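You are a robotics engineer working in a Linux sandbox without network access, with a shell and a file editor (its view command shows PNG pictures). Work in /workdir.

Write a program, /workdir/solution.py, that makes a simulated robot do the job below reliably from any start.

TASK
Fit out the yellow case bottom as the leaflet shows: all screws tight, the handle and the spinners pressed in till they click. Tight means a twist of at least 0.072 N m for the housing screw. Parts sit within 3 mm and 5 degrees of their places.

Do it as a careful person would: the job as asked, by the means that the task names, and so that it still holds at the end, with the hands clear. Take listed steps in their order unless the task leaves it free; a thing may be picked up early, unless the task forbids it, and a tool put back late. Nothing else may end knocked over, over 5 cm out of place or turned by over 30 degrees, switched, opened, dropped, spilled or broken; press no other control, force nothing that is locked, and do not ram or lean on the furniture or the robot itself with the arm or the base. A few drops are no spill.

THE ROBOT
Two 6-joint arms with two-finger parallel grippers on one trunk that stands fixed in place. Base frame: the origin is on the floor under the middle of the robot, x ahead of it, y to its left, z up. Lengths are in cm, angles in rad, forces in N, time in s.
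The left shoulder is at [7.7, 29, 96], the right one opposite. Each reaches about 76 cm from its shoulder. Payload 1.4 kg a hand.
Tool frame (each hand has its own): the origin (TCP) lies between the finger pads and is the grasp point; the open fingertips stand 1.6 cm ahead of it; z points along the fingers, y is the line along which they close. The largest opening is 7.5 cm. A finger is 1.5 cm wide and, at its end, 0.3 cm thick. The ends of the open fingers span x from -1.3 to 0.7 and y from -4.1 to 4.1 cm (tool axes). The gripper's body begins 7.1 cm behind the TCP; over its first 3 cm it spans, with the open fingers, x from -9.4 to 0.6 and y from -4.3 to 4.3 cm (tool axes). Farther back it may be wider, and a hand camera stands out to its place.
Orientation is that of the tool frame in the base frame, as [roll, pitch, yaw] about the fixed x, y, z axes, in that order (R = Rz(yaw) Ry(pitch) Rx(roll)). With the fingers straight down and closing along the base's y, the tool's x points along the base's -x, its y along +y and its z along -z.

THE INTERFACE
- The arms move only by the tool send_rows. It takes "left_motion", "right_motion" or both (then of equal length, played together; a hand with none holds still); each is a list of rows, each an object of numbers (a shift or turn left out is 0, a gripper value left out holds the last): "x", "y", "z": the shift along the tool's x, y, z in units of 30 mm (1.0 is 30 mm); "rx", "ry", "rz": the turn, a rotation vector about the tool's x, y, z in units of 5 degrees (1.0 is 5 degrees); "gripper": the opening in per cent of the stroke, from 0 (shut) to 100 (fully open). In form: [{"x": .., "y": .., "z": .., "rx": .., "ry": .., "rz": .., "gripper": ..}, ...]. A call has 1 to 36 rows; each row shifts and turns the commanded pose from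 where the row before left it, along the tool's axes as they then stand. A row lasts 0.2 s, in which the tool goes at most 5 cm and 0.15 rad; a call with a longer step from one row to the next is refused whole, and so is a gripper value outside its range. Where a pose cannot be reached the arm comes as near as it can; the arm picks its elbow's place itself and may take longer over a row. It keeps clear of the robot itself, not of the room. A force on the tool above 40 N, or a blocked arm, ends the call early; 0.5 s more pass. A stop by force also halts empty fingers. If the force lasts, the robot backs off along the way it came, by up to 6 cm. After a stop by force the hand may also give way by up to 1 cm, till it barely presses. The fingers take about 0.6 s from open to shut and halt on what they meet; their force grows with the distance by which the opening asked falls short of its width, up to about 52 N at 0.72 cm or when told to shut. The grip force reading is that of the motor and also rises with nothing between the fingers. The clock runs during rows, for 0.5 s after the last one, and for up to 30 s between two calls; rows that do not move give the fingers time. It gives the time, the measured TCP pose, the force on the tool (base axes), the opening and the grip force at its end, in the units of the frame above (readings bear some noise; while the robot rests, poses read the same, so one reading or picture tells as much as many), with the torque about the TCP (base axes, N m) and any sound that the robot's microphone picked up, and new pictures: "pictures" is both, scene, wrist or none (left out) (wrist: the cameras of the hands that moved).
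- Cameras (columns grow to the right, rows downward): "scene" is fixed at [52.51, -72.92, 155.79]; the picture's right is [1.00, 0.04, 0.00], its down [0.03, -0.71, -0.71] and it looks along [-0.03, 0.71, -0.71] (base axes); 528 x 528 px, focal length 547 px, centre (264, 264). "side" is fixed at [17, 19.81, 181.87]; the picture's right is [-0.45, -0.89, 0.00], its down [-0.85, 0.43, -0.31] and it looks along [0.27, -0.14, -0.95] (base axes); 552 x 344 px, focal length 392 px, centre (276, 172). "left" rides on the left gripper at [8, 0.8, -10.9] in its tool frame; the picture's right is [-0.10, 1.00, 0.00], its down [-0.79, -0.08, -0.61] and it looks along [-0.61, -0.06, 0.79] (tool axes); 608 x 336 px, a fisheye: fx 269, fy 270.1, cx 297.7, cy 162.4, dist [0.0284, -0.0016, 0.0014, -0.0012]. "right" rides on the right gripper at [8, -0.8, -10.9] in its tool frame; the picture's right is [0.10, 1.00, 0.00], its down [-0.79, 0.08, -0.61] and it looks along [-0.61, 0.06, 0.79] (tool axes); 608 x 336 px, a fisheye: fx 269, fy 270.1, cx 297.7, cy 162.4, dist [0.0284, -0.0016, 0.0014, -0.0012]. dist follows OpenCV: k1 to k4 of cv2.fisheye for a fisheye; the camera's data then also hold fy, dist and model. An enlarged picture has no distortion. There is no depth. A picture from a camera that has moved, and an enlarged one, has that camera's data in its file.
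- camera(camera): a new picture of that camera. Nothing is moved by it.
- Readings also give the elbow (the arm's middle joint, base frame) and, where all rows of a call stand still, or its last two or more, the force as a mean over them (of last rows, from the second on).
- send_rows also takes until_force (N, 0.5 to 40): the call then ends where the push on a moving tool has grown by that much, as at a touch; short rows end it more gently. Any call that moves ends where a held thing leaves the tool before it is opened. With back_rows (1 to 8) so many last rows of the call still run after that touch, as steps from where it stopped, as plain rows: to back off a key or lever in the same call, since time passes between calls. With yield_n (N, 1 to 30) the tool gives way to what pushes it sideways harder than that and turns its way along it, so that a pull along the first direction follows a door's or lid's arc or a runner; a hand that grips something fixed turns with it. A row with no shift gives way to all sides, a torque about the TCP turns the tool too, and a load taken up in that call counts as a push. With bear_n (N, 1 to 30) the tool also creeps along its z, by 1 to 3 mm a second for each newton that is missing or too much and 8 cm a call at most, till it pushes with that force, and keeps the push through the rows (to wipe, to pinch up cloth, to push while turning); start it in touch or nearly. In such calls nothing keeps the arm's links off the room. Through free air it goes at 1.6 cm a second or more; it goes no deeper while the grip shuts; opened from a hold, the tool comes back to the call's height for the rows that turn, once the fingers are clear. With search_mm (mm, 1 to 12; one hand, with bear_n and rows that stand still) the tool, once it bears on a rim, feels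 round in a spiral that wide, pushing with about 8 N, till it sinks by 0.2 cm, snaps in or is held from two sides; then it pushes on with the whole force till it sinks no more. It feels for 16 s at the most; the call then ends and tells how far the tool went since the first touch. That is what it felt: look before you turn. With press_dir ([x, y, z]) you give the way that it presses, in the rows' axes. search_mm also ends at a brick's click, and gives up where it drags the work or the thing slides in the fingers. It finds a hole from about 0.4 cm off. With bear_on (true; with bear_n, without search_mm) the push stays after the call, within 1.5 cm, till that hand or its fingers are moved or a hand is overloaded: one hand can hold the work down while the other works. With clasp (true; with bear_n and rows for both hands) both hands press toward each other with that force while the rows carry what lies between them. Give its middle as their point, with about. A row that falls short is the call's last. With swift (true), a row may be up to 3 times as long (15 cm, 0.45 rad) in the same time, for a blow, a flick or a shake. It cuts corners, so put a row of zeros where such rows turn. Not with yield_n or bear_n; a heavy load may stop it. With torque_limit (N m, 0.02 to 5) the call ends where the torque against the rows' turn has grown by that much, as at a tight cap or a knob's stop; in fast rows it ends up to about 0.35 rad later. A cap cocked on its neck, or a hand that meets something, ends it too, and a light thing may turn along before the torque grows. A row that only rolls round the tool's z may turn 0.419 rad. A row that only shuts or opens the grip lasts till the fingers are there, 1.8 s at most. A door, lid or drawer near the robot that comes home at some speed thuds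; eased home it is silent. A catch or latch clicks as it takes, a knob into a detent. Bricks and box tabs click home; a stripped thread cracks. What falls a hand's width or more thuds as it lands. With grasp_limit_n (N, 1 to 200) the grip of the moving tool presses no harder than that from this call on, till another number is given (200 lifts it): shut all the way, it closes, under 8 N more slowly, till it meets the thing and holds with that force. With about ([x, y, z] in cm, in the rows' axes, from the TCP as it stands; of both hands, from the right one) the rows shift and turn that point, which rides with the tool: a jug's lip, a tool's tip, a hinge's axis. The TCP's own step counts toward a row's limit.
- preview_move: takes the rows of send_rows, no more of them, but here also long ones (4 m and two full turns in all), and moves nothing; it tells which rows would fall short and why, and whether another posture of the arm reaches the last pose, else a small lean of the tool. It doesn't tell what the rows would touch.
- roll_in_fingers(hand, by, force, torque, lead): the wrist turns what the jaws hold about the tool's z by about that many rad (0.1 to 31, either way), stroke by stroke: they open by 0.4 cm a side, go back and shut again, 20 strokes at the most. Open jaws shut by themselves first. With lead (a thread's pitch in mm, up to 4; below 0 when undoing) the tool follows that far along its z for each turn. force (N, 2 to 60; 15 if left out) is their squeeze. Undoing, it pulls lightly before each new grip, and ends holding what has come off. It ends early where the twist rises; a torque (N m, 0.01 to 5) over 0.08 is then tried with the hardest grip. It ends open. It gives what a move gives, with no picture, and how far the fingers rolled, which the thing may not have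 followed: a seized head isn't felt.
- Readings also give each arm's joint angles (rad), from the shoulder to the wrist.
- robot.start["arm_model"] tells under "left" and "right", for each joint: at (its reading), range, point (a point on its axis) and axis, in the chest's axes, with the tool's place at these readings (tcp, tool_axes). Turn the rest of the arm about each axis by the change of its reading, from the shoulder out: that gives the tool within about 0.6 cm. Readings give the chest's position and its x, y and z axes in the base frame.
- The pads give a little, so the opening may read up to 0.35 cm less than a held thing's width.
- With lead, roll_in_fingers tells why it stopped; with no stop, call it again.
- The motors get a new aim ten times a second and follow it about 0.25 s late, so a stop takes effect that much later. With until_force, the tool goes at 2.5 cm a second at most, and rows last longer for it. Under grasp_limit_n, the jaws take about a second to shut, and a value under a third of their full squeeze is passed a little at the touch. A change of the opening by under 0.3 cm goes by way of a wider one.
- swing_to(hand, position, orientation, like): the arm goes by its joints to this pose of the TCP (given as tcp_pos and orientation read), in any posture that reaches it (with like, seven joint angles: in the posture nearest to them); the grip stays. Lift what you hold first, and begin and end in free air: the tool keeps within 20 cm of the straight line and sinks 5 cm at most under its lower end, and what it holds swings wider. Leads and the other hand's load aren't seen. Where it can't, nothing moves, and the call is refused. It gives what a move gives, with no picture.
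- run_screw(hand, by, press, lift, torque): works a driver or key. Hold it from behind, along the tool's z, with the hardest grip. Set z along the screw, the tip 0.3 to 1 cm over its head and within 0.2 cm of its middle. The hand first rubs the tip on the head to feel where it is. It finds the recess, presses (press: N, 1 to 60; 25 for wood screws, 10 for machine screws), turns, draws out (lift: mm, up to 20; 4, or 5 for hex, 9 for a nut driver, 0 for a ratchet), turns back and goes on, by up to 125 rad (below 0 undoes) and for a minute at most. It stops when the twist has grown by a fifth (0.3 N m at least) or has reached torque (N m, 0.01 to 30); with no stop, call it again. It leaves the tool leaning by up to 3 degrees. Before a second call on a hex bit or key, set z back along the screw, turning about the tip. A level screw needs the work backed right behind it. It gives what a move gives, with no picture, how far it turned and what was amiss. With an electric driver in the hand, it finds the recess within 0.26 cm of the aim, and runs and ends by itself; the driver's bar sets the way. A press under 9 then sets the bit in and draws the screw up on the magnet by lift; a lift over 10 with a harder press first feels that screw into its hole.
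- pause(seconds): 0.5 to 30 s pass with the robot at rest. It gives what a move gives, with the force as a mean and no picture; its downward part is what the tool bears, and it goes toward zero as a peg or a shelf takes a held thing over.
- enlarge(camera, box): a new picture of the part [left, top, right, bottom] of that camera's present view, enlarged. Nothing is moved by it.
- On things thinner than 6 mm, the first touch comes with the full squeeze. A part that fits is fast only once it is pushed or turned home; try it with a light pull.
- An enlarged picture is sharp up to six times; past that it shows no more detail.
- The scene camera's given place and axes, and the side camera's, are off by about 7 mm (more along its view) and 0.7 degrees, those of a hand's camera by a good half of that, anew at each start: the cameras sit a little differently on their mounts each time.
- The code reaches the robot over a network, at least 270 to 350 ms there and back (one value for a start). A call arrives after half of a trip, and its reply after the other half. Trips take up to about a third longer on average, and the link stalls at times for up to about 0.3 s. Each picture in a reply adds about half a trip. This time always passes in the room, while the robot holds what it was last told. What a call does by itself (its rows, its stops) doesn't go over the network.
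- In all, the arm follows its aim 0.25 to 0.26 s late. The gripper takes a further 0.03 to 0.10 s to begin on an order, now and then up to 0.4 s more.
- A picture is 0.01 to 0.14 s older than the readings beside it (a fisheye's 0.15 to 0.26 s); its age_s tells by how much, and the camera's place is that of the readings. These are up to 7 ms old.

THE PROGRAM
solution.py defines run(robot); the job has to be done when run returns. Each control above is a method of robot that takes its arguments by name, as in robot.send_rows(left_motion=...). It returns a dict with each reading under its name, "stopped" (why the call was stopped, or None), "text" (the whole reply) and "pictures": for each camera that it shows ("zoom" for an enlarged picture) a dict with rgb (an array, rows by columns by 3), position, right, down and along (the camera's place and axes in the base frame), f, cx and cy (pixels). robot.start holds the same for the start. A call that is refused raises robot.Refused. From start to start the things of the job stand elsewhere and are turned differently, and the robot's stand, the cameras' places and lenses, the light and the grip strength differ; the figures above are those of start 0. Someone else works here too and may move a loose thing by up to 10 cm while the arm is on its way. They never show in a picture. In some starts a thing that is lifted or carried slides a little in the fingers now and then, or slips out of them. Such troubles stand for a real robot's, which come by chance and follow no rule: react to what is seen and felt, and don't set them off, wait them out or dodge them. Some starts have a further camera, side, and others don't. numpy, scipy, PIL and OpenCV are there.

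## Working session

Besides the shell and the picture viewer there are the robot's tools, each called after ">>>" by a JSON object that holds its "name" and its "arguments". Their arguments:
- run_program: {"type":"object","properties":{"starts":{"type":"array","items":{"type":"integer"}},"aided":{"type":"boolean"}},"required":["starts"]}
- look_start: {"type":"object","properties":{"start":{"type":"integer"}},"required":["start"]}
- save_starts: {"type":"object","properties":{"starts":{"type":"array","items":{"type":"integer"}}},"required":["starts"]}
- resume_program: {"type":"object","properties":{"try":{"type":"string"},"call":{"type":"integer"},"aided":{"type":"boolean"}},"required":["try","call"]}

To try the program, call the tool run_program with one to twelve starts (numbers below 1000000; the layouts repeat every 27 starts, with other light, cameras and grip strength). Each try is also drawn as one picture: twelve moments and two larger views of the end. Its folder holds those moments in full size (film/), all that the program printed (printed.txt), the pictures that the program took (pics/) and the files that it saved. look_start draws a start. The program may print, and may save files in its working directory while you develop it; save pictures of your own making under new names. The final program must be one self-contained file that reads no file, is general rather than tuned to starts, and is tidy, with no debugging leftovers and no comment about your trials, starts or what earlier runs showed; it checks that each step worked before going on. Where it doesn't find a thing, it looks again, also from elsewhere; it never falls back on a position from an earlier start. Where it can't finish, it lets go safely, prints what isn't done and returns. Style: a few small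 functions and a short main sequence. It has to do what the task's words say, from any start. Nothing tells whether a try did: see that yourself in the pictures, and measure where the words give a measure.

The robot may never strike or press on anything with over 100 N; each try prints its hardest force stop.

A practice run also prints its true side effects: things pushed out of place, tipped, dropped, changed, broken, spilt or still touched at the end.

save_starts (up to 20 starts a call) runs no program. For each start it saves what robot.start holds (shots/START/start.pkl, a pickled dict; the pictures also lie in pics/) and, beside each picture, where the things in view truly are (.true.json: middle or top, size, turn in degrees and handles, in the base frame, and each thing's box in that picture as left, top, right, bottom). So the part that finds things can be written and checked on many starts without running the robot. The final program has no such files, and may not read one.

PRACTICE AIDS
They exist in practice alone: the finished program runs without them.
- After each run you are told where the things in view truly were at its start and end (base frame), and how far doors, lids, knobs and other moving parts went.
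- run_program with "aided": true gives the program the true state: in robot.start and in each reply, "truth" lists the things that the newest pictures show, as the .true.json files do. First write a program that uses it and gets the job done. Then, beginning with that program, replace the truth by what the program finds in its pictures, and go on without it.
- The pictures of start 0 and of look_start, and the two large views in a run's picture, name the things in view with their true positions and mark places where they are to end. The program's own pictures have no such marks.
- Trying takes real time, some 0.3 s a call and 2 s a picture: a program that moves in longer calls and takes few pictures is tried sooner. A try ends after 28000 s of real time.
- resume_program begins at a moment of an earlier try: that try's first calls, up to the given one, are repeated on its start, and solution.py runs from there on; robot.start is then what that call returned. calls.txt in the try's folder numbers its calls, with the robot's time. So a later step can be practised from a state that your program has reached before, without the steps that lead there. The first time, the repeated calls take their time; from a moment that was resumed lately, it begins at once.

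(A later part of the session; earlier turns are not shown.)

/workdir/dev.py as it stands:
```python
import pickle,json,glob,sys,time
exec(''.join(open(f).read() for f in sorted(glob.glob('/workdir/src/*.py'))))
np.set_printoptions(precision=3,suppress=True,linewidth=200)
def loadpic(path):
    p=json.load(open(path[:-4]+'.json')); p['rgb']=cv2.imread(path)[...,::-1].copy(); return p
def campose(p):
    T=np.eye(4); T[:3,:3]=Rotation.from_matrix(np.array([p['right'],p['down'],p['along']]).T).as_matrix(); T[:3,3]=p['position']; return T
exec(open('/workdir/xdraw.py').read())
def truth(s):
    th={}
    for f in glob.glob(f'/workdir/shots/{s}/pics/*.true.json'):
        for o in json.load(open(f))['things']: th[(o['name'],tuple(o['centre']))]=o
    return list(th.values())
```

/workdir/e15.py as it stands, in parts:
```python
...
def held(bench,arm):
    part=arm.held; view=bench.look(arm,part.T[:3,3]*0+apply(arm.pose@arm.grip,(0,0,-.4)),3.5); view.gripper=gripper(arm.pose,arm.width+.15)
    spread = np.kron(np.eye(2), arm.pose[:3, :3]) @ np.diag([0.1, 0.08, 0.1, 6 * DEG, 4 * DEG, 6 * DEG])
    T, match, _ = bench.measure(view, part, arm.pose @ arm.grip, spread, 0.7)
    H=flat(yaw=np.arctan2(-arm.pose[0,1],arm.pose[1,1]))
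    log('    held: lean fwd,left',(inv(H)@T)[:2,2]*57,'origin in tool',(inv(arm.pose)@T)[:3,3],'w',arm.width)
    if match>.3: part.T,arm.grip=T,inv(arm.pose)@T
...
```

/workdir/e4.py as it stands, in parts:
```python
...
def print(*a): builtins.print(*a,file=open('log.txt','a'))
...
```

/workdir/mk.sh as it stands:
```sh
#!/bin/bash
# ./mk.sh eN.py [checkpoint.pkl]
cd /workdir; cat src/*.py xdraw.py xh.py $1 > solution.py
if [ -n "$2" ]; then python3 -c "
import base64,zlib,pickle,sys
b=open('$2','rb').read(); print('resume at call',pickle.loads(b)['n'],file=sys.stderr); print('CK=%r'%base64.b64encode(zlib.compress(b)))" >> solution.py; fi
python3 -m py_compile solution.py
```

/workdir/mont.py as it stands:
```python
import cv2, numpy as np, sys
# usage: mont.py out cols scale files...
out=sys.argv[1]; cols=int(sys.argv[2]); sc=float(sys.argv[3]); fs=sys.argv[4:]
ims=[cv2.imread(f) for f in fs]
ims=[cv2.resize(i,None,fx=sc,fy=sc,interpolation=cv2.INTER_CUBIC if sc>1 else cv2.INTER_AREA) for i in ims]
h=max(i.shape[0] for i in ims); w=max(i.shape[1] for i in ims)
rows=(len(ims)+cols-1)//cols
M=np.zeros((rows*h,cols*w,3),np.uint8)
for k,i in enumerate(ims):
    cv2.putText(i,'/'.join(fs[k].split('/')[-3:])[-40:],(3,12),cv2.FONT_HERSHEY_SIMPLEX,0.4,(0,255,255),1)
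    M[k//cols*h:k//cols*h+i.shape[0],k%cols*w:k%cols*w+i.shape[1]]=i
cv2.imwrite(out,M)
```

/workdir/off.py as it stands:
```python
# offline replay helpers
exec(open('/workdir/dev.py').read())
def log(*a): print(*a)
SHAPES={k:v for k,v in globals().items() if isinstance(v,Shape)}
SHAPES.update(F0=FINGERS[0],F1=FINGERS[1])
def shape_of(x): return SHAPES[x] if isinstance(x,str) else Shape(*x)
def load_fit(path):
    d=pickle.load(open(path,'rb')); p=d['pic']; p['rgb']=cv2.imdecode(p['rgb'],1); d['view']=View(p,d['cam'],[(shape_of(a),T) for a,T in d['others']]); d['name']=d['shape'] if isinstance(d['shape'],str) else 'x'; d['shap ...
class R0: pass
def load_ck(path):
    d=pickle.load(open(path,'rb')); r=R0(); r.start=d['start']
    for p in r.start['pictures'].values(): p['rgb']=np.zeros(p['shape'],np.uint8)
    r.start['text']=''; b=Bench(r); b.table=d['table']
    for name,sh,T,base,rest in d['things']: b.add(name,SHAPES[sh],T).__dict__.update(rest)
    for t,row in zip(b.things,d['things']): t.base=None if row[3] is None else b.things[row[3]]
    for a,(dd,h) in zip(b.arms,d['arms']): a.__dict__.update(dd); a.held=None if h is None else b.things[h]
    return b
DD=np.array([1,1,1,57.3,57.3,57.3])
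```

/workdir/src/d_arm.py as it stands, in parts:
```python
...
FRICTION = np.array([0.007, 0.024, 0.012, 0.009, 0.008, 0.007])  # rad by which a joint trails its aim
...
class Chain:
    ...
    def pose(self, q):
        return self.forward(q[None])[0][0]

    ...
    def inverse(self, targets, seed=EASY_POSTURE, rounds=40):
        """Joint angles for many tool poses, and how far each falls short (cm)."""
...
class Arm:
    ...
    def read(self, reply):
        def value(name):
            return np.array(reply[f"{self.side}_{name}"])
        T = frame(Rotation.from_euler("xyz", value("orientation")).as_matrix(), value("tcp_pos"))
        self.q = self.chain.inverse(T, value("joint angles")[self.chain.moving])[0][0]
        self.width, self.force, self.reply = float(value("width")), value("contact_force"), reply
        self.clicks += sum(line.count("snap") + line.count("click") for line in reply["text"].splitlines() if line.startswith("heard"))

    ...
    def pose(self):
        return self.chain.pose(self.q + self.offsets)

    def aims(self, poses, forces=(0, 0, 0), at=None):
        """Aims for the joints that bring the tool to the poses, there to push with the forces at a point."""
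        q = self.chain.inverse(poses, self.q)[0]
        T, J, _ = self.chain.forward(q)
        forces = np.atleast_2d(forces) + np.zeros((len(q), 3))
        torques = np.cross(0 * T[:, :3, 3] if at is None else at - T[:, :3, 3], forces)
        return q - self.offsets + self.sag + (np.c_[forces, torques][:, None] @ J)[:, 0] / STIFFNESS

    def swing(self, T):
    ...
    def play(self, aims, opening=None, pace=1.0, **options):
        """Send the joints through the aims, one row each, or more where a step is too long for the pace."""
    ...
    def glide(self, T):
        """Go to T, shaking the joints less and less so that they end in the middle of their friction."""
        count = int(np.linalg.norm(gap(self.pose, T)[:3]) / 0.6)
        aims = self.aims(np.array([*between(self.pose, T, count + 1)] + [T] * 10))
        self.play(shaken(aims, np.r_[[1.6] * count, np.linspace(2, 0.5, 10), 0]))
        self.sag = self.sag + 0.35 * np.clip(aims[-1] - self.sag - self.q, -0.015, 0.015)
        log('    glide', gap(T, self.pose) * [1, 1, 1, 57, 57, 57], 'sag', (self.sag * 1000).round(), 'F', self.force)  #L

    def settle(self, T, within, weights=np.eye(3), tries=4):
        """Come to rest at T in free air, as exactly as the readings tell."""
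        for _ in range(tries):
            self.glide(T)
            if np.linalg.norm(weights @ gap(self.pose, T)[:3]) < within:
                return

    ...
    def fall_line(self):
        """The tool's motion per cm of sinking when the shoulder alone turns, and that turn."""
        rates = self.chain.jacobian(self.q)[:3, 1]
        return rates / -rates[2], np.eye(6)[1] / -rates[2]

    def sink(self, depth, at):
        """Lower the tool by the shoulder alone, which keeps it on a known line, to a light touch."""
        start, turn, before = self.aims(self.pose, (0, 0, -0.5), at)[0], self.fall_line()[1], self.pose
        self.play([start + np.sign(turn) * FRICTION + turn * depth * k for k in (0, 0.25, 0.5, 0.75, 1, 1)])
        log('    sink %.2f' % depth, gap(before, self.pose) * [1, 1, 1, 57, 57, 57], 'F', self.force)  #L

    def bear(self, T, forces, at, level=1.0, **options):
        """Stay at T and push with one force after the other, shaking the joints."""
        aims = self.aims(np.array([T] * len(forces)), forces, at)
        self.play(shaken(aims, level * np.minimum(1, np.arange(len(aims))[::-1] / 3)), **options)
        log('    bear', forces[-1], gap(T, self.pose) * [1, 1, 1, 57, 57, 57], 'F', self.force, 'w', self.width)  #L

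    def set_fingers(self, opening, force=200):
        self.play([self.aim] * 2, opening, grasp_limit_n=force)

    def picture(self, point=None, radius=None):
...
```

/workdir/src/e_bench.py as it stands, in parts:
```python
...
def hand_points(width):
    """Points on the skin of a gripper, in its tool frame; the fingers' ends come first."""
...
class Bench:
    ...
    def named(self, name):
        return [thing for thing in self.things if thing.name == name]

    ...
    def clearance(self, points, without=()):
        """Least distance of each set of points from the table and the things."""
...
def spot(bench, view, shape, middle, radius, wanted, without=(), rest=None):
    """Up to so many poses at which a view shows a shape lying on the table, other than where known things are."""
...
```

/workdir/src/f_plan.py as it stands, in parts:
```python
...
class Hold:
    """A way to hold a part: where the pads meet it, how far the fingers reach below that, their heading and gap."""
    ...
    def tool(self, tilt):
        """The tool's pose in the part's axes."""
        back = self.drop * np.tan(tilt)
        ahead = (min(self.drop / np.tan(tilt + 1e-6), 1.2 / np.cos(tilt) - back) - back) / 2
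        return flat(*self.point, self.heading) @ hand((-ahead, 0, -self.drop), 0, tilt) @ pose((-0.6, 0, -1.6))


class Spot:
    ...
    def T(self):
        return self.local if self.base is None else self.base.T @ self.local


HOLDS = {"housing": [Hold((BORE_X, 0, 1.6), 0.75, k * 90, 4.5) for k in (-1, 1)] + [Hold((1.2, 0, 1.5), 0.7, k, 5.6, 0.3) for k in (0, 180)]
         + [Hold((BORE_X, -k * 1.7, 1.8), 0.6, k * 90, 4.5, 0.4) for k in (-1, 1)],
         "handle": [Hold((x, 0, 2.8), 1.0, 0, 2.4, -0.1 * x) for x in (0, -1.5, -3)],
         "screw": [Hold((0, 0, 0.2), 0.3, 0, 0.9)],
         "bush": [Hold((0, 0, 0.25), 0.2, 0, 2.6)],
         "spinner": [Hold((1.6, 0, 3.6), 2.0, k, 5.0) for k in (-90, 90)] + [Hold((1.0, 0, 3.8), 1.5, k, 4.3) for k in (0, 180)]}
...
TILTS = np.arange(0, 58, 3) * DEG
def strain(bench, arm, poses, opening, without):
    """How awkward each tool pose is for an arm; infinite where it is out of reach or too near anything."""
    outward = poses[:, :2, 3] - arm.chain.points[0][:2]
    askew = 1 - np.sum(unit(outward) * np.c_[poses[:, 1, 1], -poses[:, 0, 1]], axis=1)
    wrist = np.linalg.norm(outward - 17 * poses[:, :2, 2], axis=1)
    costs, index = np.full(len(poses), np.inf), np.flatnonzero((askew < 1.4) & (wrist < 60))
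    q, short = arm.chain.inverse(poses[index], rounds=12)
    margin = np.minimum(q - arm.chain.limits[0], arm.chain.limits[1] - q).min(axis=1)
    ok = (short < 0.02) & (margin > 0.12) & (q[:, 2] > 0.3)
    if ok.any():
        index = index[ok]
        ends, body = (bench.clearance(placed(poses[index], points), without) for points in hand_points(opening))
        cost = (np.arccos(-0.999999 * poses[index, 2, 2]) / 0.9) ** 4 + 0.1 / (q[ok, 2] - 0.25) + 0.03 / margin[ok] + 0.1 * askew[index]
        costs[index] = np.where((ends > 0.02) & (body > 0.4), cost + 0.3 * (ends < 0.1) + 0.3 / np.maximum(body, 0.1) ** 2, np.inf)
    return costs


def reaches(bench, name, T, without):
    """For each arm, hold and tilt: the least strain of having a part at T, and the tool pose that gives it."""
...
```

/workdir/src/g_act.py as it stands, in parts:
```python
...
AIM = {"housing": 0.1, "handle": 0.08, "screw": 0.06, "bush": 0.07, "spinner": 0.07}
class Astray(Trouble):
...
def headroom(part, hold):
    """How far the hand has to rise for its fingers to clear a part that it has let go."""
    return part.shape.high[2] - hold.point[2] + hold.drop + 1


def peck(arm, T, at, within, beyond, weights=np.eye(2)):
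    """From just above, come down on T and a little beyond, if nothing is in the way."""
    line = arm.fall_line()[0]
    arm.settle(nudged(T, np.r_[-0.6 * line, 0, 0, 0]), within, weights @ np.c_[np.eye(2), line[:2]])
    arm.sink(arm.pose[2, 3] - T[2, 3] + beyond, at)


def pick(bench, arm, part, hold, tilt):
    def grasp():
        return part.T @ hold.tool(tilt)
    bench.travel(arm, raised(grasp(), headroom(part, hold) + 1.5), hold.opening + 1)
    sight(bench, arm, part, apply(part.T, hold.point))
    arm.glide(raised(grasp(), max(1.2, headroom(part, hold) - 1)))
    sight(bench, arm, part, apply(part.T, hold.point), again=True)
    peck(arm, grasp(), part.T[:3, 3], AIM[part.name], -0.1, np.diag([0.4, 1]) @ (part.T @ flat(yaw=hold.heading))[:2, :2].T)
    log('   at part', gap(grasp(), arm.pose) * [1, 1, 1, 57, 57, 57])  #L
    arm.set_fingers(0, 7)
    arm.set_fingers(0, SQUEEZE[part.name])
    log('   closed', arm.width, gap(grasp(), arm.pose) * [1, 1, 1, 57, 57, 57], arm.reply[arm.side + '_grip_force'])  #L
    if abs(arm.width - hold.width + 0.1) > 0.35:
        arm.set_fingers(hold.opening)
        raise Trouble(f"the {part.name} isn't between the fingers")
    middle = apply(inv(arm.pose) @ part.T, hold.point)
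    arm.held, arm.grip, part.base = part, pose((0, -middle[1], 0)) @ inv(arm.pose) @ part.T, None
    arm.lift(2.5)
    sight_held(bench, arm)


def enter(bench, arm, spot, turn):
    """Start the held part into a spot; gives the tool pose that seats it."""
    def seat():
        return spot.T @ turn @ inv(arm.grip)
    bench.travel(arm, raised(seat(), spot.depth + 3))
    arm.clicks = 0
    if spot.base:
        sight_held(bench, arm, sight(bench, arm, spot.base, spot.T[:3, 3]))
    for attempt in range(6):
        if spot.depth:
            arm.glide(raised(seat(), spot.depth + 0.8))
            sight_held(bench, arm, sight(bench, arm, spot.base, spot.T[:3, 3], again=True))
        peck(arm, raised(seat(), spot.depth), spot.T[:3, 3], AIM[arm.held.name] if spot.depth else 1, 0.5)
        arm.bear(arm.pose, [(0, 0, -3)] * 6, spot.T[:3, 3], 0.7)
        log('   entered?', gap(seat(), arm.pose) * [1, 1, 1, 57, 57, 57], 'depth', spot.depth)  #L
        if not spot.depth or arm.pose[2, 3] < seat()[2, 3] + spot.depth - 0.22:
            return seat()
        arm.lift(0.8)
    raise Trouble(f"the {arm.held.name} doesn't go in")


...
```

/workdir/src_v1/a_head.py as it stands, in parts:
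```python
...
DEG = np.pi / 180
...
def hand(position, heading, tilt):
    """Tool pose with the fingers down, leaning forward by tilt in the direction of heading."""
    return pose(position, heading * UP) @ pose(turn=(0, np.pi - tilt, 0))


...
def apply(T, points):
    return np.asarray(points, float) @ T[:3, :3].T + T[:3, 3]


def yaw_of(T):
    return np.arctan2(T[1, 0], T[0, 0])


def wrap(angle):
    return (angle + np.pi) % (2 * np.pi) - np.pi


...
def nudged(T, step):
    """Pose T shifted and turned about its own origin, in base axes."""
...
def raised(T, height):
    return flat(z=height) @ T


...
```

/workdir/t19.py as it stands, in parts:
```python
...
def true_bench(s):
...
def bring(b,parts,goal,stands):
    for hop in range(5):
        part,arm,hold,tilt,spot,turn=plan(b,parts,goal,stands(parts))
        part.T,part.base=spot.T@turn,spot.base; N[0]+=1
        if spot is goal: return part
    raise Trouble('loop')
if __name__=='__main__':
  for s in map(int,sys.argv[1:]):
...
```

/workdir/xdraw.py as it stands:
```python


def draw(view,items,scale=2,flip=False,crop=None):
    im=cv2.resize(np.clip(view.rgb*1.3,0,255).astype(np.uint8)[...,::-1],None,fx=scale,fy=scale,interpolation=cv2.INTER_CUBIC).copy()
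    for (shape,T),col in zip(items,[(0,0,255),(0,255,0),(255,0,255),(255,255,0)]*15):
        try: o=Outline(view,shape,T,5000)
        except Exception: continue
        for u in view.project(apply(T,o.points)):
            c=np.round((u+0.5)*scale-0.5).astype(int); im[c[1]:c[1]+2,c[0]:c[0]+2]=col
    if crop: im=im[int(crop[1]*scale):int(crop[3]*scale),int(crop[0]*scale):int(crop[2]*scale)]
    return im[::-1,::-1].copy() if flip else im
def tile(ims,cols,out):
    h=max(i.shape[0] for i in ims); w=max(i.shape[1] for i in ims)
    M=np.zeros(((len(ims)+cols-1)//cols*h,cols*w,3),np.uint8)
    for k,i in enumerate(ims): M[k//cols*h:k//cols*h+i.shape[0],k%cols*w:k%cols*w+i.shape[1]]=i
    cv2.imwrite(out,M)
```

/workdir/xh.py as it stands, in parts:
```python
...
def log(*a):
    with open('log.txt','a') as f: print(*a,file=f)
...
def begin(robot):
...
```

>>> {"name": "resume_program", "arguments": {"try": "013_start13", "call": 109, "aided": true}}

```text
start 13: the program crashed; ended at 336 s after 40 calls; force stops 0; side effects: cb shell is still touched; picture: runs/026_start13/film.png
truly, at the start (base frame, cm): case bottom middle [55.7, 1.4, 76.6], turned -92.0 degrees; swivel bush middle [46.6, -19.5, 75.2], turned -88.0 degrees; swivel bush middle [46.7, -23.5, 75.2], turned -88.0 degrees; wheel housing middle [54.9, 27.5, 75.1], turned -84.0 degrees; wheel housing middle [49.3, 38.5, 75.1], turned 126.0 degrees; swivel bush middle [46.8, -27.5, 75.2], turned -88.0 degrees; wheel housing middle [67.1, 28.6, 75.1], turned -89.0 degrees; swivel bush middle [46.9, -31.5, 75.2], turned -88.0 degrees; wheel housing middle [68.3, 37.8, 75.1], turned 92.0 degrees; housing screw middle [38.4, -20.9, 75.2], turned -97.0 degrees; twin spinner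 middle [56.6, -21.9, 78.3], turned -112.0 degrees; housing screw middle [37.9, -24.9, 75.2], turned -97.0 degrees; twin spinner middle [53.3, -30.3, 78.3], turned -112.0 degrees; housing screw middle [37.5, -28.8, 75.2], turned -97.0 degrees; twin spinner middle [65.0, -25.3, 78.3], turned -112.0 degrees; housing screw middle [37.0, -32.8, 75.2], turned -97.0 degrees
truly, at the end (base frame, cm): case bottom middle [55.4, 1.6, 76.6], turned -92.0 degrees; swivel bush middle [46.2, -19.9, 75.2], turned -69.0 degrees; swivel bush middle [47.6, -23.7, 75.2], turned -71.0 degrees; wheel housing middle [54.9, 27.5, 75.1], turned -84.0 degrees; wheel housing middle [62.0, 13.2, 79.9], turned 88.0 degrees; swivel bush middle [49.1, -27.4, 75.4], turned -70.0 degrees; wheel housing middle [67.1, 28.6, 75.1], turned -89.0 degrees; swivel bush middle [50.5, -31.2, 75.4], turned -70.0 degrees; wheel housing middle [49.6, 13.6, 79.9], turned 88.0 degrees; housing screw middle [38.4, -20.9, 75.2], turned -97.0 degrees; twin spinner middle [56.6, -21.9, 78.3], turned -112.0 degrees; housing screw middle [37.9, -24.9, 75.2], turned -97.0 degrees; twin spinner middle [53.3, -30.3, 78.3], turned -112.0 degrees; housing screw middle [37.5, -28.8, 75.2], turned -97.0 degrees; twin spinner middle [65.0, -25.3, 78.3], turned -112.0 degrees; housing screw middle [37.0, -32.8, 75.2], turned -97.0 degrees
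Traceback (most recent call last):
  File "solution.py", line 1203, in run
    B.append(bring(bench,parts,Spot(h,flat(BORE_X,0,BLOCK),1.2),[Spot(case,flat(x,-6,DECK+1.2)) for x in(-3,3)],15)); parts.remove(B[-1]); B[-1].local=flat(BORE_X,0,BLOCK); B[-1].T=h.T@B[-1].local
             ~~~~~^^^^^^^^^^^^^^^^^^^^^^^^^^^^^^^^^^^^^^^^^^^^^^^^^^^^^^^^^^^^^^^^^^^^^^^^^^^^^^^^^^^^^^^^^^^^^^^^^
  File "solution.py", line 1187, in bring
    checkpoint(bench,f'plan{bench.robot.n}'); pick(bench,arm,part,hold,tilt)
                                              ~~~~^^^^^^^^^^^^^^^^^^^^^^^^^^
  File "solution.py", line 1053, in pick
    raise Trouble(f"the {part.name} isn't between the fingers")
<run_path>.Trouble: the bush isn't between the fingers
```

```bash
cd /workdir && R=runs/026_start13; cut -c1-170 $R/log.txt | tail -n +6; ls $R/*.jpg
```

```text
    glide [-0.2  -0.06 -0.07 -0.16  0.37 -0.23] sag [-0. -0. -1. -5. -0.  2.] F [-0.2 -0.4 -1.4]
    glide [-0.23 -0.07 -0.04 -0.14  0.18  0.02] sag [ 0.  1. -4. -4.  0.  2.] F [ 0.4 -0.5 -0.1]
    glide [-0.11 -0.02 -0.02  0.08  0.33  0.21] sag [-0.  1. -4. -5. -0. -0.] F [ 0.1  0.4 -0.1]
    glide [ 0.01 -0.02  0.    0.   -0.13 -0.13] sag [-1.  1. -5. -4. -0.  0.] F [0.4 0.  0.3]
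    sink 0.50 [-0.56 -0.1  -0.87 -0.35  1.75 -0.05] F [ 0.  -0.1  0.6]
   at part [-0.19 -0.05 -0.27 -0.34  1.62 -0.18]
   closed 2.3 [-0.19 -0.03 -0.29 -0.34  1.62 -0.18] 47.2
    lift [ 0.34  0.12  0.33  0.17 -0.48  0.1 ] F [-0.5  0.5  0.2] w 2.3
   fit039 HANDLE t=269 m=0.67 d [-0.03  0.1   0.1   0.36  0.43 -0.56] sd [0.02 0.03 0.02] 0.1s
    held handle change [-0.03  0.1   0.1   0.36  0.43 -0.55] w 2.3
   fit040 CASE t=276 m=0.71 d [ 0.02 -0.25  0.19 -0.12 -0.21 -0.07] sd [0.01 0.03 0.02] 0.2s
   fit041 HANDLE t=276 m=0.70 d [-0.01  0.04  0.02  0.08  0.17 -0.01] sd [0.01 0.02 0.01] 0.1s
    held handle change [-0.01  0.04  0.02  0.08  0.17 -0.01] w 2.3
    glide [-0.39  0.2  -0.68  0.51  1.26  0.02] sag [-0. -3. -3. -9. -0.  0.] F [ 0.1  0.7 -1.6]
   MOVED since reading 0.11 0.195
   fit042 CASE t=281 m=0.71 d [-0.01  0.08  0.08  0.12 -0.16  0.03] sd [0.01 0.02 0.01] 0.2s
   fit043 HANDLE t=281 m=0.72 d [ 0.03 -0.    0.   -0.27  0.11  0.1 ] sd [0.02 0.03 0.02] 0.1s
    held handle change [ 0.03 -0.    0.   -0.27  0.11  0.1 ] w 2.3
    glide [0.06 0.17 0.05 0.28 0.08 0.23] sag [  0.  -9.   2. -14.  -2.   0.] F [ 0.   0.4 -0.6]
    glide [ 0.04  0.04  0.16 -0.17 -0.47  0.25] sag [ 1. -3. -3. -9. -2. -1.] F [ 1.4 -0.6  0.2]
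   TEXT 290.6 ['heard: snap']
    sink 1.26 [-0.24 -0.03 -1.7   0.38  0.87 -0.15] F [1.2 0.1 2.8]
    bear (0, 0, -3) [-0.06 -0.04 -0.05  0.   -0.13 -0.13] F [ 0.3 -0.5  2.2] w 2.29
   entered? [-0.12 -0.09 -0.09  0.22  0.26 -0.03] depth 0.9
CHECKPOINT in130 call 130 t 292.6
    bear (0, 0, -3) [-0.07  0.04  0.21 -0.06 -0.07  0.1 ] F [1.3 0.  0.9] w 2.29
   press 3 N: over seat -0.08 clicks 1
    bear (0, 0, -1) [-0.05  0.    0.11 -0.23 -0.23  0.12] F [ 1.5 -0.8  0.2] w 2.29
    lift [ 0.22 -0.27  0.54 -0.39 -0.99 -0.26] F [ 2.9 -0.7  0.7] w 3.91
   MOVED since reading 0.18 0.217
   TRUTH case bottom [55.4, 1.5, 76.6] -92.0 0 [74.0, 79.2]
CHECKPOINT put130 call 137 t 300.8
plan bush [ 47.31 -18.64  75.42] -> [62.47 15.99 81.12] goal left tilt 36.0 headings -66.58746787939535 -10.270147435010259 cost 2.73
CHECKPOINT plan137 call 137 t 300.8
   fit044 x t=306 m=0.59 d [ 0.5  -0.01  0.5  -0.33 -0.13 -0.17] sd [0.01 0.05 0.03] 1.1s
   fit045 BUSH t=306 m=0.57 d [-0.01  0.01  0.01 -0.06 -0.01 -0.04] sd [0.02 0.04 0.03] 0.6s
    glide [ 0.14 -0.36  1.35 -1.09 -0.75 -0.12] sag [ 0.  2. -8. -4. -1. -2.] F [-0.9  0.4  1.2]
   fit046 x t=313 m=0.55 d [ 0.2  -0.13  0.13 -0.09 -0.05  0.02] sd [0.01 0.06 0.02] 1.1s
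   fit047 BUSH t=313 m=0.45 d [-0.01 -0.    0.01 -0.08 -0.01  0.02] sd [0.02 0.04 0.03] 0.6s
    glide [-0.35  0.26 -0.11 -0.05  0.15  0.01] sag [  0.   7. -14.   1.  -0.  -2.] F [-0.8  0.3  0.5]
    glide [-0.38  0.24 -0.58  0.14  0.14 -0.04] sag [ -1.  12. -19.   7.  -1.  -2.] F [ 0.5 -0.4 -0.9]
    glide [-0.34  0.36 -0.36 -0.07  0.05 -0.04] sag [ -0.  17. -24.  12.   0.  -2.] F [ 1.  -1.9 -1.4]
    glide [-0.5   0.48 -0.44  0.36  0.34  0.12] sag [ -1.  22. -29.  17.  -0.  -3.] F [-3.   1.3 -0.7]
    sink 0.06 [-0.36  0.4  -1.25  1.11  1.01 -0.05] F [-1.7  1.6  0.7]
   at part [-0.76  0.76 -1.09  1.47  1.34  0.07]
   closed 3.16 [-0.87  0.89 -1.43  1.75  1.57 -0.11] 38.0
runs/026_start13/fit037.jpg
runs/026_start13/fit038.jpg
runs/026_start13/fit039.jpg
runs/026_start13/fit040.jpg
runs/026_start13/fit041.jpg
runs/026_start13/fit042.jpg
runs/026_start13/fit043.jpg
runs/026_start13/fit044.jpg
runs/026_start13/fit045.jpg
runs/026_start13/fit046.jpg
runs/026_start13/fit047.jpg
runs/026_start13/p130.jpg
runs/026_start13/p130r.jpg
```

View /workdir/runs/026_start13/film.png

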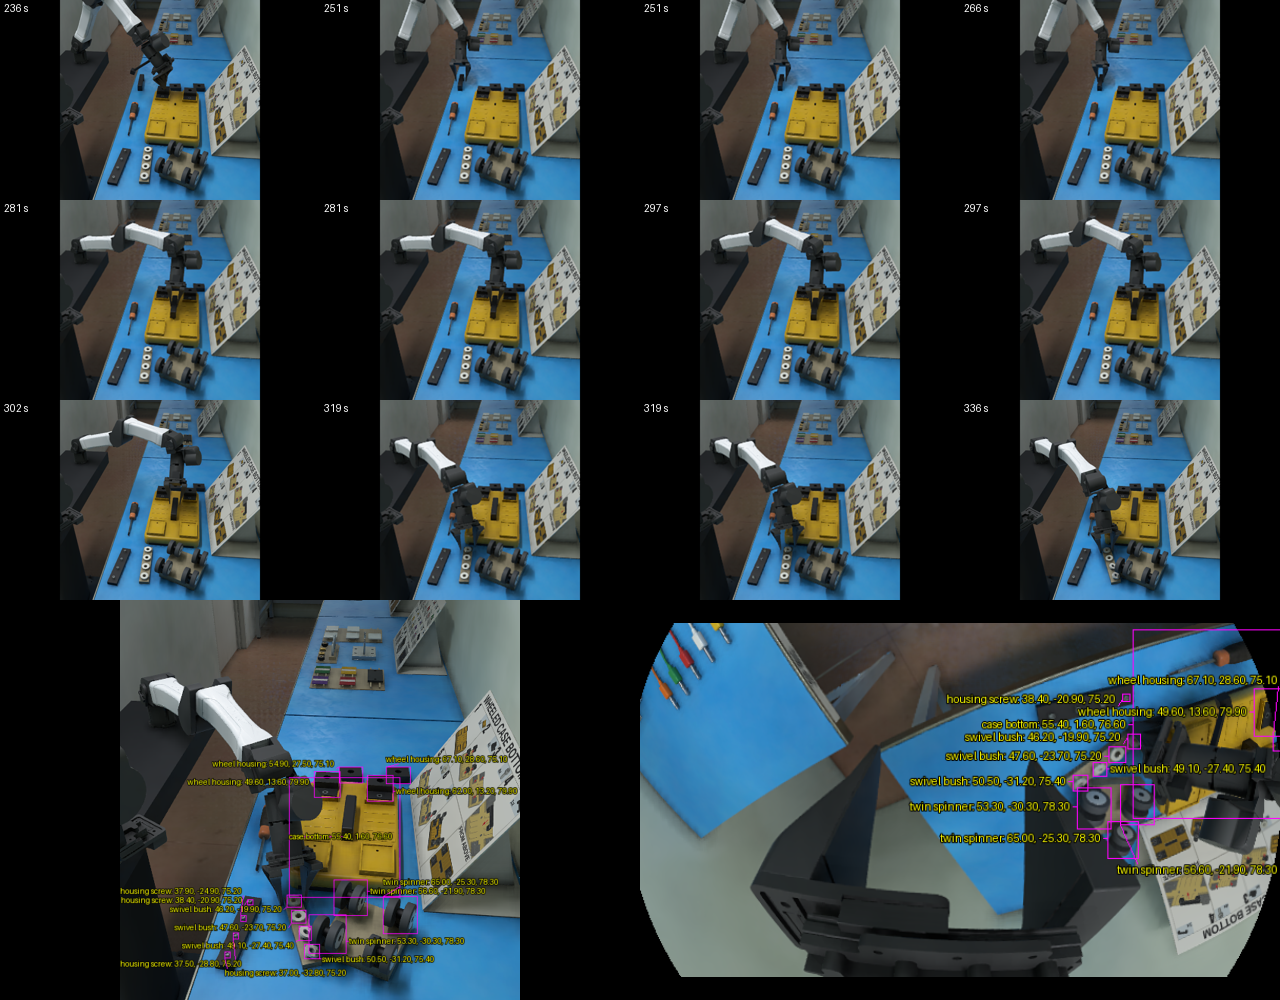

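```bash
cd /workdir && R=runs/026_start13; cat > t28.py <<'EOF'
exec(open('off.py').read())
b=load_ck('runs/026_start13/ck_plan137.pkl'); arm=b.left
part=min(b.named('bush'),key=lambda t:-t.T[1,3]); hold=HOLDS['bush'][0]; G=part.T@hold.tool(36*DEG)
q=arm.chain.inverse(G)[0][0]; print(G[:3,3],q,arm.chain.limits, arm.offsets*57)
for w in (4.1,5.1):
  for pts in hand_points(w):
    c=b.clearance(apply(G,pts)[:,None],[part]); i=c.argmin(); print(w,c[i],pts[i],apply(G,pts[i]))
print(b.named('case')[0].T[:3,3], b.named('bush rack')[0].T[:3,3])
EOF
python3 t28.py; python3 mont.py pics/m.png 3 0.6 $R/p130r.jpg $R/fit044.jpg $R/fit046.jpg; ls $R/film
```

```text
[ 47.099 -18.165  77.113] [ 0.832  1.398  0.464  0.678  1.38  -0.27 ] [[-2.583 -1.536  0.035 -1.536  0.035 -2.059]
 [ 3.019  2.059  3.054  1.536  3.107  2.059]] [-1.226 -0.36   0.868 -0.422  1.343 -0.418]
4.1 0.5431424005347368 [0.6  2.05 1.6 ] [ 49.161 -17.768  75.466]
4.1 1.1190504259875371 [ 0.6   3.35 -2.5 ] [ 49.396 -15.04   78.783]
5.1 0.8952995259268365 [0.6  2.55 1.6 ] [ 49.62  -17.57   75.466]
5.1 0.9755478643482016 [ 0.6   3.85 -2.5 ] [ 49.855 -14.842  78.783]
[56.251  2.765 74.085] [ 47.663 -24.632  73.816]
00_236s.png
01_251s.png
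02_251s.png
03_266s.png
04_281s.png
05_281s.png
06_297s.png
07_297s.png
08_302s.png
09_319s.png
10_319s.png
11_336s.png
```

View /workdir/pics/m.png

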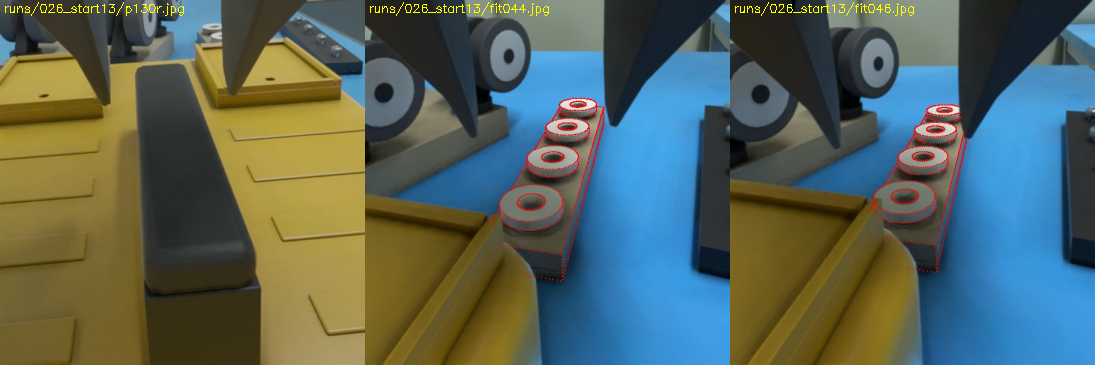

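```bash
cd /workdir && cat > e17.py <<'EOF'
def run(robot):
    bench=begin(robot); arm=bench.left
    base=arm.chain.points[0]
    for tilt,hd in ((36,0.0),):
      ds=np.arange(50,72,.25); poses=np.array([hand((base[0]+d*np.cos(.2),base[1]+d*np.sin(.2),84),.2+hd,tilt*DEG) for d in ds]); q,sh=arm.chain.inverse(poses)
      for e in (1.0,.8,.7,.6,.5,.4,.3,.2):
        k=np.argmin(np.abs(q[:,2]-e)+sh*10); T=poses[k]; arm.sag*=0
        arm.swing(raised(T,2)); log('elbow',e,'d',ds[k],'q',q[k],'after swing err',((arm.q-arm.aim)*1000).round())
        for n in range(3):
            arm.glide(T); log('       err',((arm.q-q[k])*1000).round(),'aim-q',((arm.aim-arm.q)*1000).round())
        arm.sink(.6,T[:3,3])
        r=robot.preview_move(left_motion=[{'z':.3}]*6); log(r['text'][:600])
EOF
./mk.sh e17.py
```

```text
(no output)
```

>>> {"name": "run_program", "arguments": {"starts": [13], "aided": true}}

```text
start 13: the program ran to its end; ended at 119 s after 56 calls; force stops 0; side effects: none; picture: runs/027_start13/film.png
truly, at the start (base frame, cm): case bottom middle [55.7, 1.4, 76.6], turned -92.0 degrees; swivel bush middle [46.6, -19.5, 75.2], turned -88.0 degrees; swivel bush middle [46.7, -23.5, 75.2], turned -88.0 degrees; wheel housing middle [54.9, 27.5, 75.1], turned -84.0 degrees; wheel housing middle [49.3, 38.5, 75.1], turned 126.0 degrees; swivel bush middle [46.8, -27.5, 75.2], turned -88.0 degrees; wheel housing middle [67.1, 28.6, 75.1], turned -89.0 degrees; swivel bush middle [46.9, -31.5, 75.2], turned -88.0 degrees; wheel housing middle [68.3, 37.8, 75.1], turned 92.0 degrees; housing screw middle [38.4, -20.9, 75.2], turned -97.0 degrees; twin spinner middle [56.6, -21.9, 78.3], turned -112.0 degrees; housing screw middle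 [37.9, -24.9, 75.2], turned -97.0 degrees; twin spinner middle [53.3, -30.3, 78.3], turned -112.0 degrees; housing screw middle [37.5, -28.8, 75.2], turned -97.0 degrees; twin spinner middle [65.0, -25.3, 78.3], turned -112.0 degrees; housing screw middle [37.0, -32.8, 75.2], turned -97.0 degrees
truly, at the end (base frame, cm): case bottom middle [55.7, 1.4, 76.6], turned -92.0 degrees; swivel bush middle [46.6, -19.5, 75.2], turned -88.0 degrees; swivel bush middle [46.7, -23.5, 75.2], turned -88.0 degrees; wheel housing middle [54.9, 27.5, 75.1], turned -84.0 degrees; wheel housing middle [49.3, 38.5, 75.1], turned 126.0 degrees; swivel bush middle [46.8, -27.5, 75.2], turned -88.0 degrees; wheel housing middle [67.1, 28.6, 75.1], turned -89.0 degrees; swivel bush middle [46.9, -31.5, 75.2], turned -88.0 degrees; wheel housing middle [68.3, 37.8, 75.1], turned 92.0 degrees; housing screw middle [38.4, -20.9, 75.2], turned -97.0 degrees; twin spinner middle [56.6, -21.9, 78.3], turned -112.0 degrees; housing screw middle [37.9, -24.9, 75.2], turned -97.0 degrees; twin spinner middle [53.3, -30.3, 78.3], turned -112.0 degrees; housing screw middle [37.5, -28.8, 75.2], turned -97.0 degrees; twin spinner middle [65.0, -25.3, 78.3], turned -112.0 degrees; housing screw middle [37.0, -32.8, 75.2], turned -97.0 degrees
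```

```bash
cd /workdir && cut -c1-200 runs/027_start13/log.txt | grep -v '^$' | sed 's/F \[.*//' | paste -sd'\n' | awk '/glide/{printf "%s",$0;next}{print}' | sed 's/  */ /g'
```

```text
elbow 1.0 d 59.5 q [-0.2 0.99 1. 0.53 1.57 0. ] after swing err [-1. -7. 4. 2. 2. 9.]
 glide [-0.03 -0.02 -0.32 0.01 0.31 0.03] sag [-0. -3. 1. -0. -1. -0.] err [ 1. 7. -3. 1. 2. 0.] aim-q [-1. -7. 3. -1. -2. -0.]
 glide [-0.05 -0.03 -0.15 0.03 0.2 0.03] sag [-1. -3. 1. -1. -1. -0.] err [1. 2. 0. 1. 2. 0.] aim-q [-1. -5. 1. -1. -2. -0.]
 glide [-0.02 -0.06 -0.05 -0.09 0.06 -0.13] sag [-1. -4. 1. -1. -0. 0.] err [ 0. 0. 1. 0. -2. -1.] aim-q [-1. -4. 1. -1. 1. 1.]
 sink 0.60 [-0.33 -0.07 -1.32 -0.3 1.51 0.06] 
every row is in reach
elbow 0.8 d 61.25 q [-0.2 1.1 0.79 0.63 1.57 0. ] after swing err [ 1. -19. 15. -16. -2. -0.]
 glide [-0.03 0. -0.27 0.03 0.2 -0.03] sag [-0. -2. -0. 1. -0. 0.] err [ 0. 5. 1. -2. 1. -1.] aim-q [-0. -5. -1. 2. -1. 1.]
 glide [-0.25 -0.11 -0.32 -0.21 0.44 -0.11] sag [-0. 0. -5. 2. 1. 0.] err [ 0. -5. 18. -5. -3. -0.] aim-q [ -0. 3. -18. 6. 2. 1.]
 glide [-0.16 -0.05 -0.67 -0.08 0.76 0.09] sag [-0. -4. -4. 1. -0. 0.] err [ 1. 12. -3. 4. 2. 1.] aim-q [ -1. -12. -3. -1. -2. -1.]
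 sink 0.60 [-0.35 -0.13 -1.01 -0.25 1.23 -0.11] 
left hand would fall short: row 6 (row 6: the arm is stretched; short by 1.0 cm and 0.0 rad; no clear posture reaches the last pose from here; it does with the tool turned by [0.052, -0.262, 0.0] rad 
elbow 0.7 d 61.75 q [-0.2 1.14 0.71 0.66 1.57 0. ] after swing err [ 1. -11. 4. -6. 2. 2.]
 glide [-0.27 -0.11 -0.58 -0.21 0.67 -0.02] sag [-0. -0. -5. 2. 0. -0.] err [ 0. 1. 17. -5. -1. 1.] aim-q [ -0. -1. -17. 5. 1. -1.]
 glide [-0.15 0.07 -0.39 0.01 0.31 -0.03] sag [ 0. -0. -10. 5. 0. 1.] err [-2. -0. 13. -8. -0. -2.] aim-q [ 1. -0. -19. 10. 0. 2.]
 glide [-0.1 -0.16 -0.34 -0.08 0.47 -0.01] sag [ -0. -2. -10. 3. -0. -0.] err [ 2. 5. -0. 3. 2. 2.] aim-q [-2. -6. -9. 1. -1. -1.]
 sink 0.60 [-0.37 -0.14 -1.01 -0.27 1.17 -0.14] 
left hand would fall short: row 5, 6 (row 5: the arm is stretched; short by 0.8 cm and 0.0 rad; no clear posture reaches the last pose from here; it does with the tool turned by [0.052, -0.262, 0.0] r
elbow 0.6 d 62.25 q [-0.2 1.18 0.62 0.71 1.57 0. ] after swing err [ 0. -5. 12. -9. -1. 1.]
 glide [-0.14 0.04 -0.28 -0.02 0.48 0.03] sag [ 0. -2. 1. -2. -0. 0.] err [-1. 5. -3. 6. 1. -1.] aim-q [ 1. -5. 3. -6. -1. 1.]
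 glide [-0. 0.05 0. 0.01 0.02 0.22] sag [ 0. -2. 2. -3. -1. -1.] err [-0. 2. -3. 2. 2. 3.] aim-q [ 1. -3. 4. -4. -3. -2.]
 glide [ 0.02 -0.13 0.35 0.01 0.02 -0.07] sag [-0. -2. 7. -8. -2. -1.] err [ 2. 0. -15. 15. 1. 1.] aim-q [ -2. -3. 17. -17. -2. -1.]
 sink 0.60 [-0.64 -0.14 -1.85 -0.4 2.25 0.04] 
left hand would fall short: row 4, 5, 6 (row 4: the arm is stretched; short by 1.1 cm and 0.0 rad; no clear posture reaches the last pose from here; it does with the tool turned by [0.052, -0.262, 0.0
elbow 0.5 d 62.75 q [-0.2 1.24 0.5 0.76 1.57 0. ] after swing err [ 0. -21. 14. -10. -0. 1.]
 glide [-0.21 -0.03 -0.69 -0.15 0.86 -0.07] sag [ 0. -5. 2. -3. 0. 0.] err [-0. 14. -6. 8. -1. -1.] aim-q [ 0. -14. 6. -8. 1. 1.]
 glide [-0.08 0.05 -0.02 0.07 0.03 0.2 ] sag [ 0. -2. -3. 0. -1. -0.] err [-0. -9. 19. -9. 3. 2.] aim-q [ 0. 4. -16. 6. -3. -1.]
 glide [ 0.15 0.1 0.55 0.03 -0.5 -0.02] sag [ 1. -2. 2. -3. -0. 0.] err [ -2. 1. -20. 11. -2. -1.] aim-q [ 2. -3. 17. -10. 1. 1.]
 sink 0.60 [-0.54 -0.15 -1.68 -0.42 2.07 -0.11] 
left hand would fall short: row 2, 3, 4, 5, 6 (row 2: the arm is stretched; short by 0.7 cm and 0.0 rad; no clear posture reaches the last pose from here; it does with the tool turned by [0.367, -0.29
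elbow 0.4 d 63.0 q [-0.2 1.29 0.42 0.81 1.57 0. ] after swing err [ 0. -64. 110. -55. -2. 0.]
 glide [ 0.07 -0.04 0.49 0.05 -0.38 -0.1 ] sag [-0. 3. 0. -1. 0. 0.] err [ 1. -8. -1. 2. -1. -1.] aim-q [-1. 8. 1. -2. 1. 1.]
 glide [-0.04 -0.09 0.2 0.06 0.09 -0.08] sag [-1. 3. 3. -4. -0. 0.] err [ 2. -0. -8. 10. 1. -1.] aim-q [ -2. 3. 8. -10. -1. 1.]
 glide [ 0.04 0.19 0.39 0.03 -0.5 0.09] sag [ 0. 8. -2. 1. 1. 1.] err [ -3. -16. 20. -13. -2. -1.] aim-q [ 2. 19. -17. 9. 2. 1.]
 sink 0.60 [-1.05 -0.26 -3.7 -0.78 3.8 0. ] 
left hand would fall short: row 2, 3, 4, 5, 6 (row 2: the arm is stretched; short by 1.0 cm and 0.0 rad; no clear posture reaches the last pose from here; it does with the tool turned by [0.384, -0.29
elbow 0.3 d 63.0 q [-0.2 1.29 0.42 0.81 1.57 0. ] after swing err [ -1. -63. 126. -65. -2. -0.]
 glide [-0.12 -0.07 -0.13 -0.09 0.06 0.15] sag [-0. 5. -5. 5. -0. -1.] err [ 1. -21. 47. -24. 1. 4.] aim-q [ -1. 21. -47. 24. -1. -4.]
 glide [-0.42 -0.05 -1.17 -0.2 1.37 -0.08] sag [ -0. 3. -10. 7. -0. -0.] err [-0. 7. 22. -5. 0. -2.] aim-q [ 0. -2. -27. 10. -0. 1.]
 glide [-0.09 0.08 0.03 -0.03 0.01 0.13] sag [ 0. 7. -16. 11. -0. -1.] err [ -2. -12. 22. -10. 0. 1.] aim-q [ 1. 15. -33. 17. -0. -1.]
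 sink 0.60 [-0.46 -0.12 -1.73 -0.29 1.92 -0.04] 
left hand would fall short: row 2, 3, 4, 5, 6 (row 2: the arm is stretched; short by 1.0 cm and 0.0 rad; no clear posture reaches the last pose from here; it does with the tool turned by [0.384, -0.29
elbow 0.2 d 63.0 q [-0.2 1.29 0.42 0.81 1.57 0. ] after swing err [ -1. -59. 152. -79. 2. 2.]
 glide [-0.27 -0.09 -0.42 -0.1 0.58 0.05] sag [-0. 5. -5. 5. -0. -0.] err [ 1. -15. 43. -18. 1. 1.] aim-q [ -1. 15. -43. 18. -1. -1.]
 glide [-0.1 0.04 -0.2 -0.13 0.28 -0.02] sag [ 0. 4. -5. 4. 0. -0.] err [-1. 3. -1. 3. -2. -1.] aim-q [ 1. 2. -4. 2. 2. 0.]
 glide [-0.29 -0.13 -0.63 -0.18 0.8 -0.15] sag [ -0. 7. -10. 8. 1. 0.] err [ 1. -7. 33. -12. -1. -1.] aim-q [ -1. 11. -38. 16. 2. 1.]
 sink 0.60 [-0.56 -0.13 -1.77 -0.41 2.01 -0.01] 
left hand would fall short: row 2, 3, 4, 5, 6 (row 2: the arm is stretched; short by 0.8 cm and 0.0 rad; no clear posture reaches the last pose from here; it does with the tool turned by [0.384, -0.29
```

```bash
cd /workdir && python3 - <<'EOF'
p='src/d_arm.py'; s=open(p).read()
old=s[s.index('    def sink(self'):s.index('    def bear(self')]
new='''    def lower(self, height):
        """Come down to a height, or to a light touch, by the shoulder alone, which keeps the tool on a known line."""
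        turn = self.fall_line()[1]
        aim = self.aims(self.pose)[0] + np.sign(turn) * 0.45 * FRICTION
        for _ in range(4):
            left = self.pose[2, 3] - height
            if left > 0.1:
                self.play(np.linspace(aim, aim + 0.8 * left * turn, 3))
                aim = self.aim
                log('    lower: left %.2f -> %.2f' % (left, self.pose[2, 3] - height), 'F', self.force)  #L

'''
s=s.replace(old,new)
s=s.replace('''        self.play([self.aim] * 2, opening, grasp_limit_n=force)
''','''        self.play([self.aims(self.pose)[0]] * 2, opening, grasp_limit_n=force)
''')
open(p,'w').write(s)
p='src/g_act.py'; s=open(p).read()
old=s[s.index('def peck('):s.index('def pick(')]
new='''def peck(arm, T, within, beyond, weights=np.eye(2)):
    """From just above, come down on T and so much beyond, if nothing is in the way."""
    line = arm.fall_line()[0]
    arm.settle(nudged(T, np.r_[-0.9 * line, 0, 0, 0]), within, weights @ np.c_[np.eye(2), line[:2]])
    arm.lower(T[2, 3] - beyond)


'''
s=s.replace(old,new)
s=s.replace("peck(arm, grasp(), part.T[:3, 3], AIM[part.name], -0.1, np.diag","peck(arm, grasp(), AIM[part.name], 0, np.diag")
s=s.replace("peck(arm, raised(seat(), spot.depth), spot.T[:3, 3], AIM[arm.held.name] if spot.depth else 1, 0.5)","peck(arm, raised(seat(), spot.depth), AIM[arm.held.name] if spot.depth else 1, 0.4)")
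s=s.replace("arm.glide(raised(seat(), spot.depth + 0.8))","arm.glide(raised(seat(), spot.depth + 1.1))")
s=s.replace("max(1.2, headroom(part, hold) - 1)","max(1.3, headroom(part, hold) - 1)")
open(p,'w').write(s)
p='src/f_plan.py'; s=open(p).read()
s=s.replace("(q[:, 2] > 0.3)","(q[:, 2] > 0.56)").replace("0.1 / (q[ok, 2] - 0.25)","0.18 / (q[ok, 2] - 0.48)")
s=s.replace('"bush": [Hold((0, 0, 0.25), 0.2, 0, 2.6)]','"bush": [Hold((0, 0, 0.2), 0.4, 0, 2.6)]')
open(p,'w').write(s)
p='t19.py'; s=open(p).read()
s=s.replace("part.T,part.base=spot.T@turn,spot.base;","part.T,part.base,part.local=spot.T@turn,spot.base,spot.local@turn;")
open(p,'w').write(s)
EOF
cat dev.py | head -30; cat > t29.py <<'EOF'
_t=open('t19.py').read(); exec(_t[:_t.index("if __name__")])
def log(*a): pass
for s in range(17):
    b,case=true_bench(s); out=[]
    for h in b.named('housing'):
        tb=reaches(b,'housing',h.T,[h]); d=h.T[:2,3]-b.left.chain.points[0][:2]
        best=min(tb.items(),key=lambda kv:kv[1][0]) if tb else None
        out.append('d%.0f yaw%4.0f '%(np.linalg.norm(d),wrap(yaw_of(h.T)-np.arctan2(d[1],d[0]))/DEG)+('%.1f t%.0f'%(best[1][0],TILTS[best[0][2]]/DEG) if tb else 'NONE   '))
    print(s,' | '.join(sorted(out)))
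EOF
python3 t29.py
```

```text
import pickle,json,glob,sys,time
exec(''.join(open(f).read() for f in sorted(glob.glob('/workdir/src/*.py'))))
np.set_printoptions(precision=3,suppress=True,linewidth=200)
def loadpic(path):
    p=json.load(open(path[:-4]+'.json')); p['rgb']=cv2.imread(path)[...,::-1].copy(); return p
def campose(p):
    T=np.eye(4); T[:3,:3]=Rotation.from_matrix(np.array([p['right'],p['down'],p['along']]).T).as_matrix(); T[:3,3]=p['position']; return T
exec(open('/workdir/xdraw.py').read())
def truth(s):
    th={}
    for f in glob.glob(f'/workdir/shots/{s}/pics/*.true.json'):
        for o in json.load(open(f))['things']: th[(o['name'],tuple(o['centre']))]=o
    return list(th.values())
0 d44 yaw  70 0.2 t18 | d45 yaw -94 0.2 t18 | d55 yaw -82 0.9 t21 | d61 yaw  67 0.8 t39
1 d44 yaw -87 0.2 t18 | d48 yaw  92 0.2 t21 | d54 yaw -85 0.8 t21 | d66 yaw  73 1.5 t42
2 d45 yaw -86 0.2 t18 | d47 yaw  82 0.2 t21 | d58 yaw-102 0.5 t30 | d70 yaw  57 NONE   
3 d46 yaw -97 0.2 t18 | d48 yaw  81 0.2 t21 | d56 yaw -83 0.4 t30 | d69 yaw 100 2.2 t45
4 d44 yaw-121 0.2 t18 | d50 yaw  91 0.3 t21 | d54 yaw -89 0.7 t21 | d63 yaw 106 0.8 t39
5 d42 yaw -88 0.2 t18 | d46 yaw  93 0.2 t21 | d55 yaw -93 0.4 t27 | d66 yaw  96 1.4 t42
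6 d44 yaw  58 0.2 t18 | d48 yaw -76 0.3 t21 | d57 yaw -87 0.5 t30 | d57 yaw 103 0.4 t30
7 d47 yaw  80 0.2 t21 | d48 yaw -94 0.4 t18 | d58 yaw -84 0.5 t33 | d71 yaw 123 NONE   
8 d41 yaw -82 0.3 t18 | d42 yaw  92 0.2 t18 | d52 yaw -79 0.3 t24 | d70 yaw 115 2.7 t54
9 d43 yaw 105 0.2 t18 | d47 yaw -87 0.2 t21 | d52 yaw 103 0.3 t24 | d58 yaw-105 0.5 t30
10 d42 yaw -57 0.2 t18 | d48 yaw  47 0.3 t21 | d53 yaw -90 0.3 t24 | d69 yaw 111 3.5 t48
11 d46 yaw -62 0.2 t21 | d47 yaw  90 0.2 t21 | d57 yaw -63 1.5 t42 | d62 yaw  73 0.8 t39
12 d44 yaw-120 0.2 t18 | d49 yaw  44 0.3 t24 | d66 yaw 107 1.1 t45 | d66 yaw-101 1.2 t45
13 d44 yaw 115 0.2 t18 | d49 yaw -81 0.3 t21 | d61 yaw -88 0.7 t36 | d63 yaw  85 0.8 t39
14 d49 yaw  74 0.3 t21 | d49 yaw -85 0.3 t21 | d59 yaw -69 0.6 t33 | d64 yaw  59 1.5 t42
15 d43 yaw  75 0.2 t18 | d44 yaw -54 0.2 t18 | d55 yaw-102 0.4 t27 | d64 yaw 105 0.9 t42
16 d44 yaw  70 0.2 t18 | d46 yaw -78 0.6 t9 | d54 yaw-110 0.4 t27 | d64 yaw  44 2.9 t54
```

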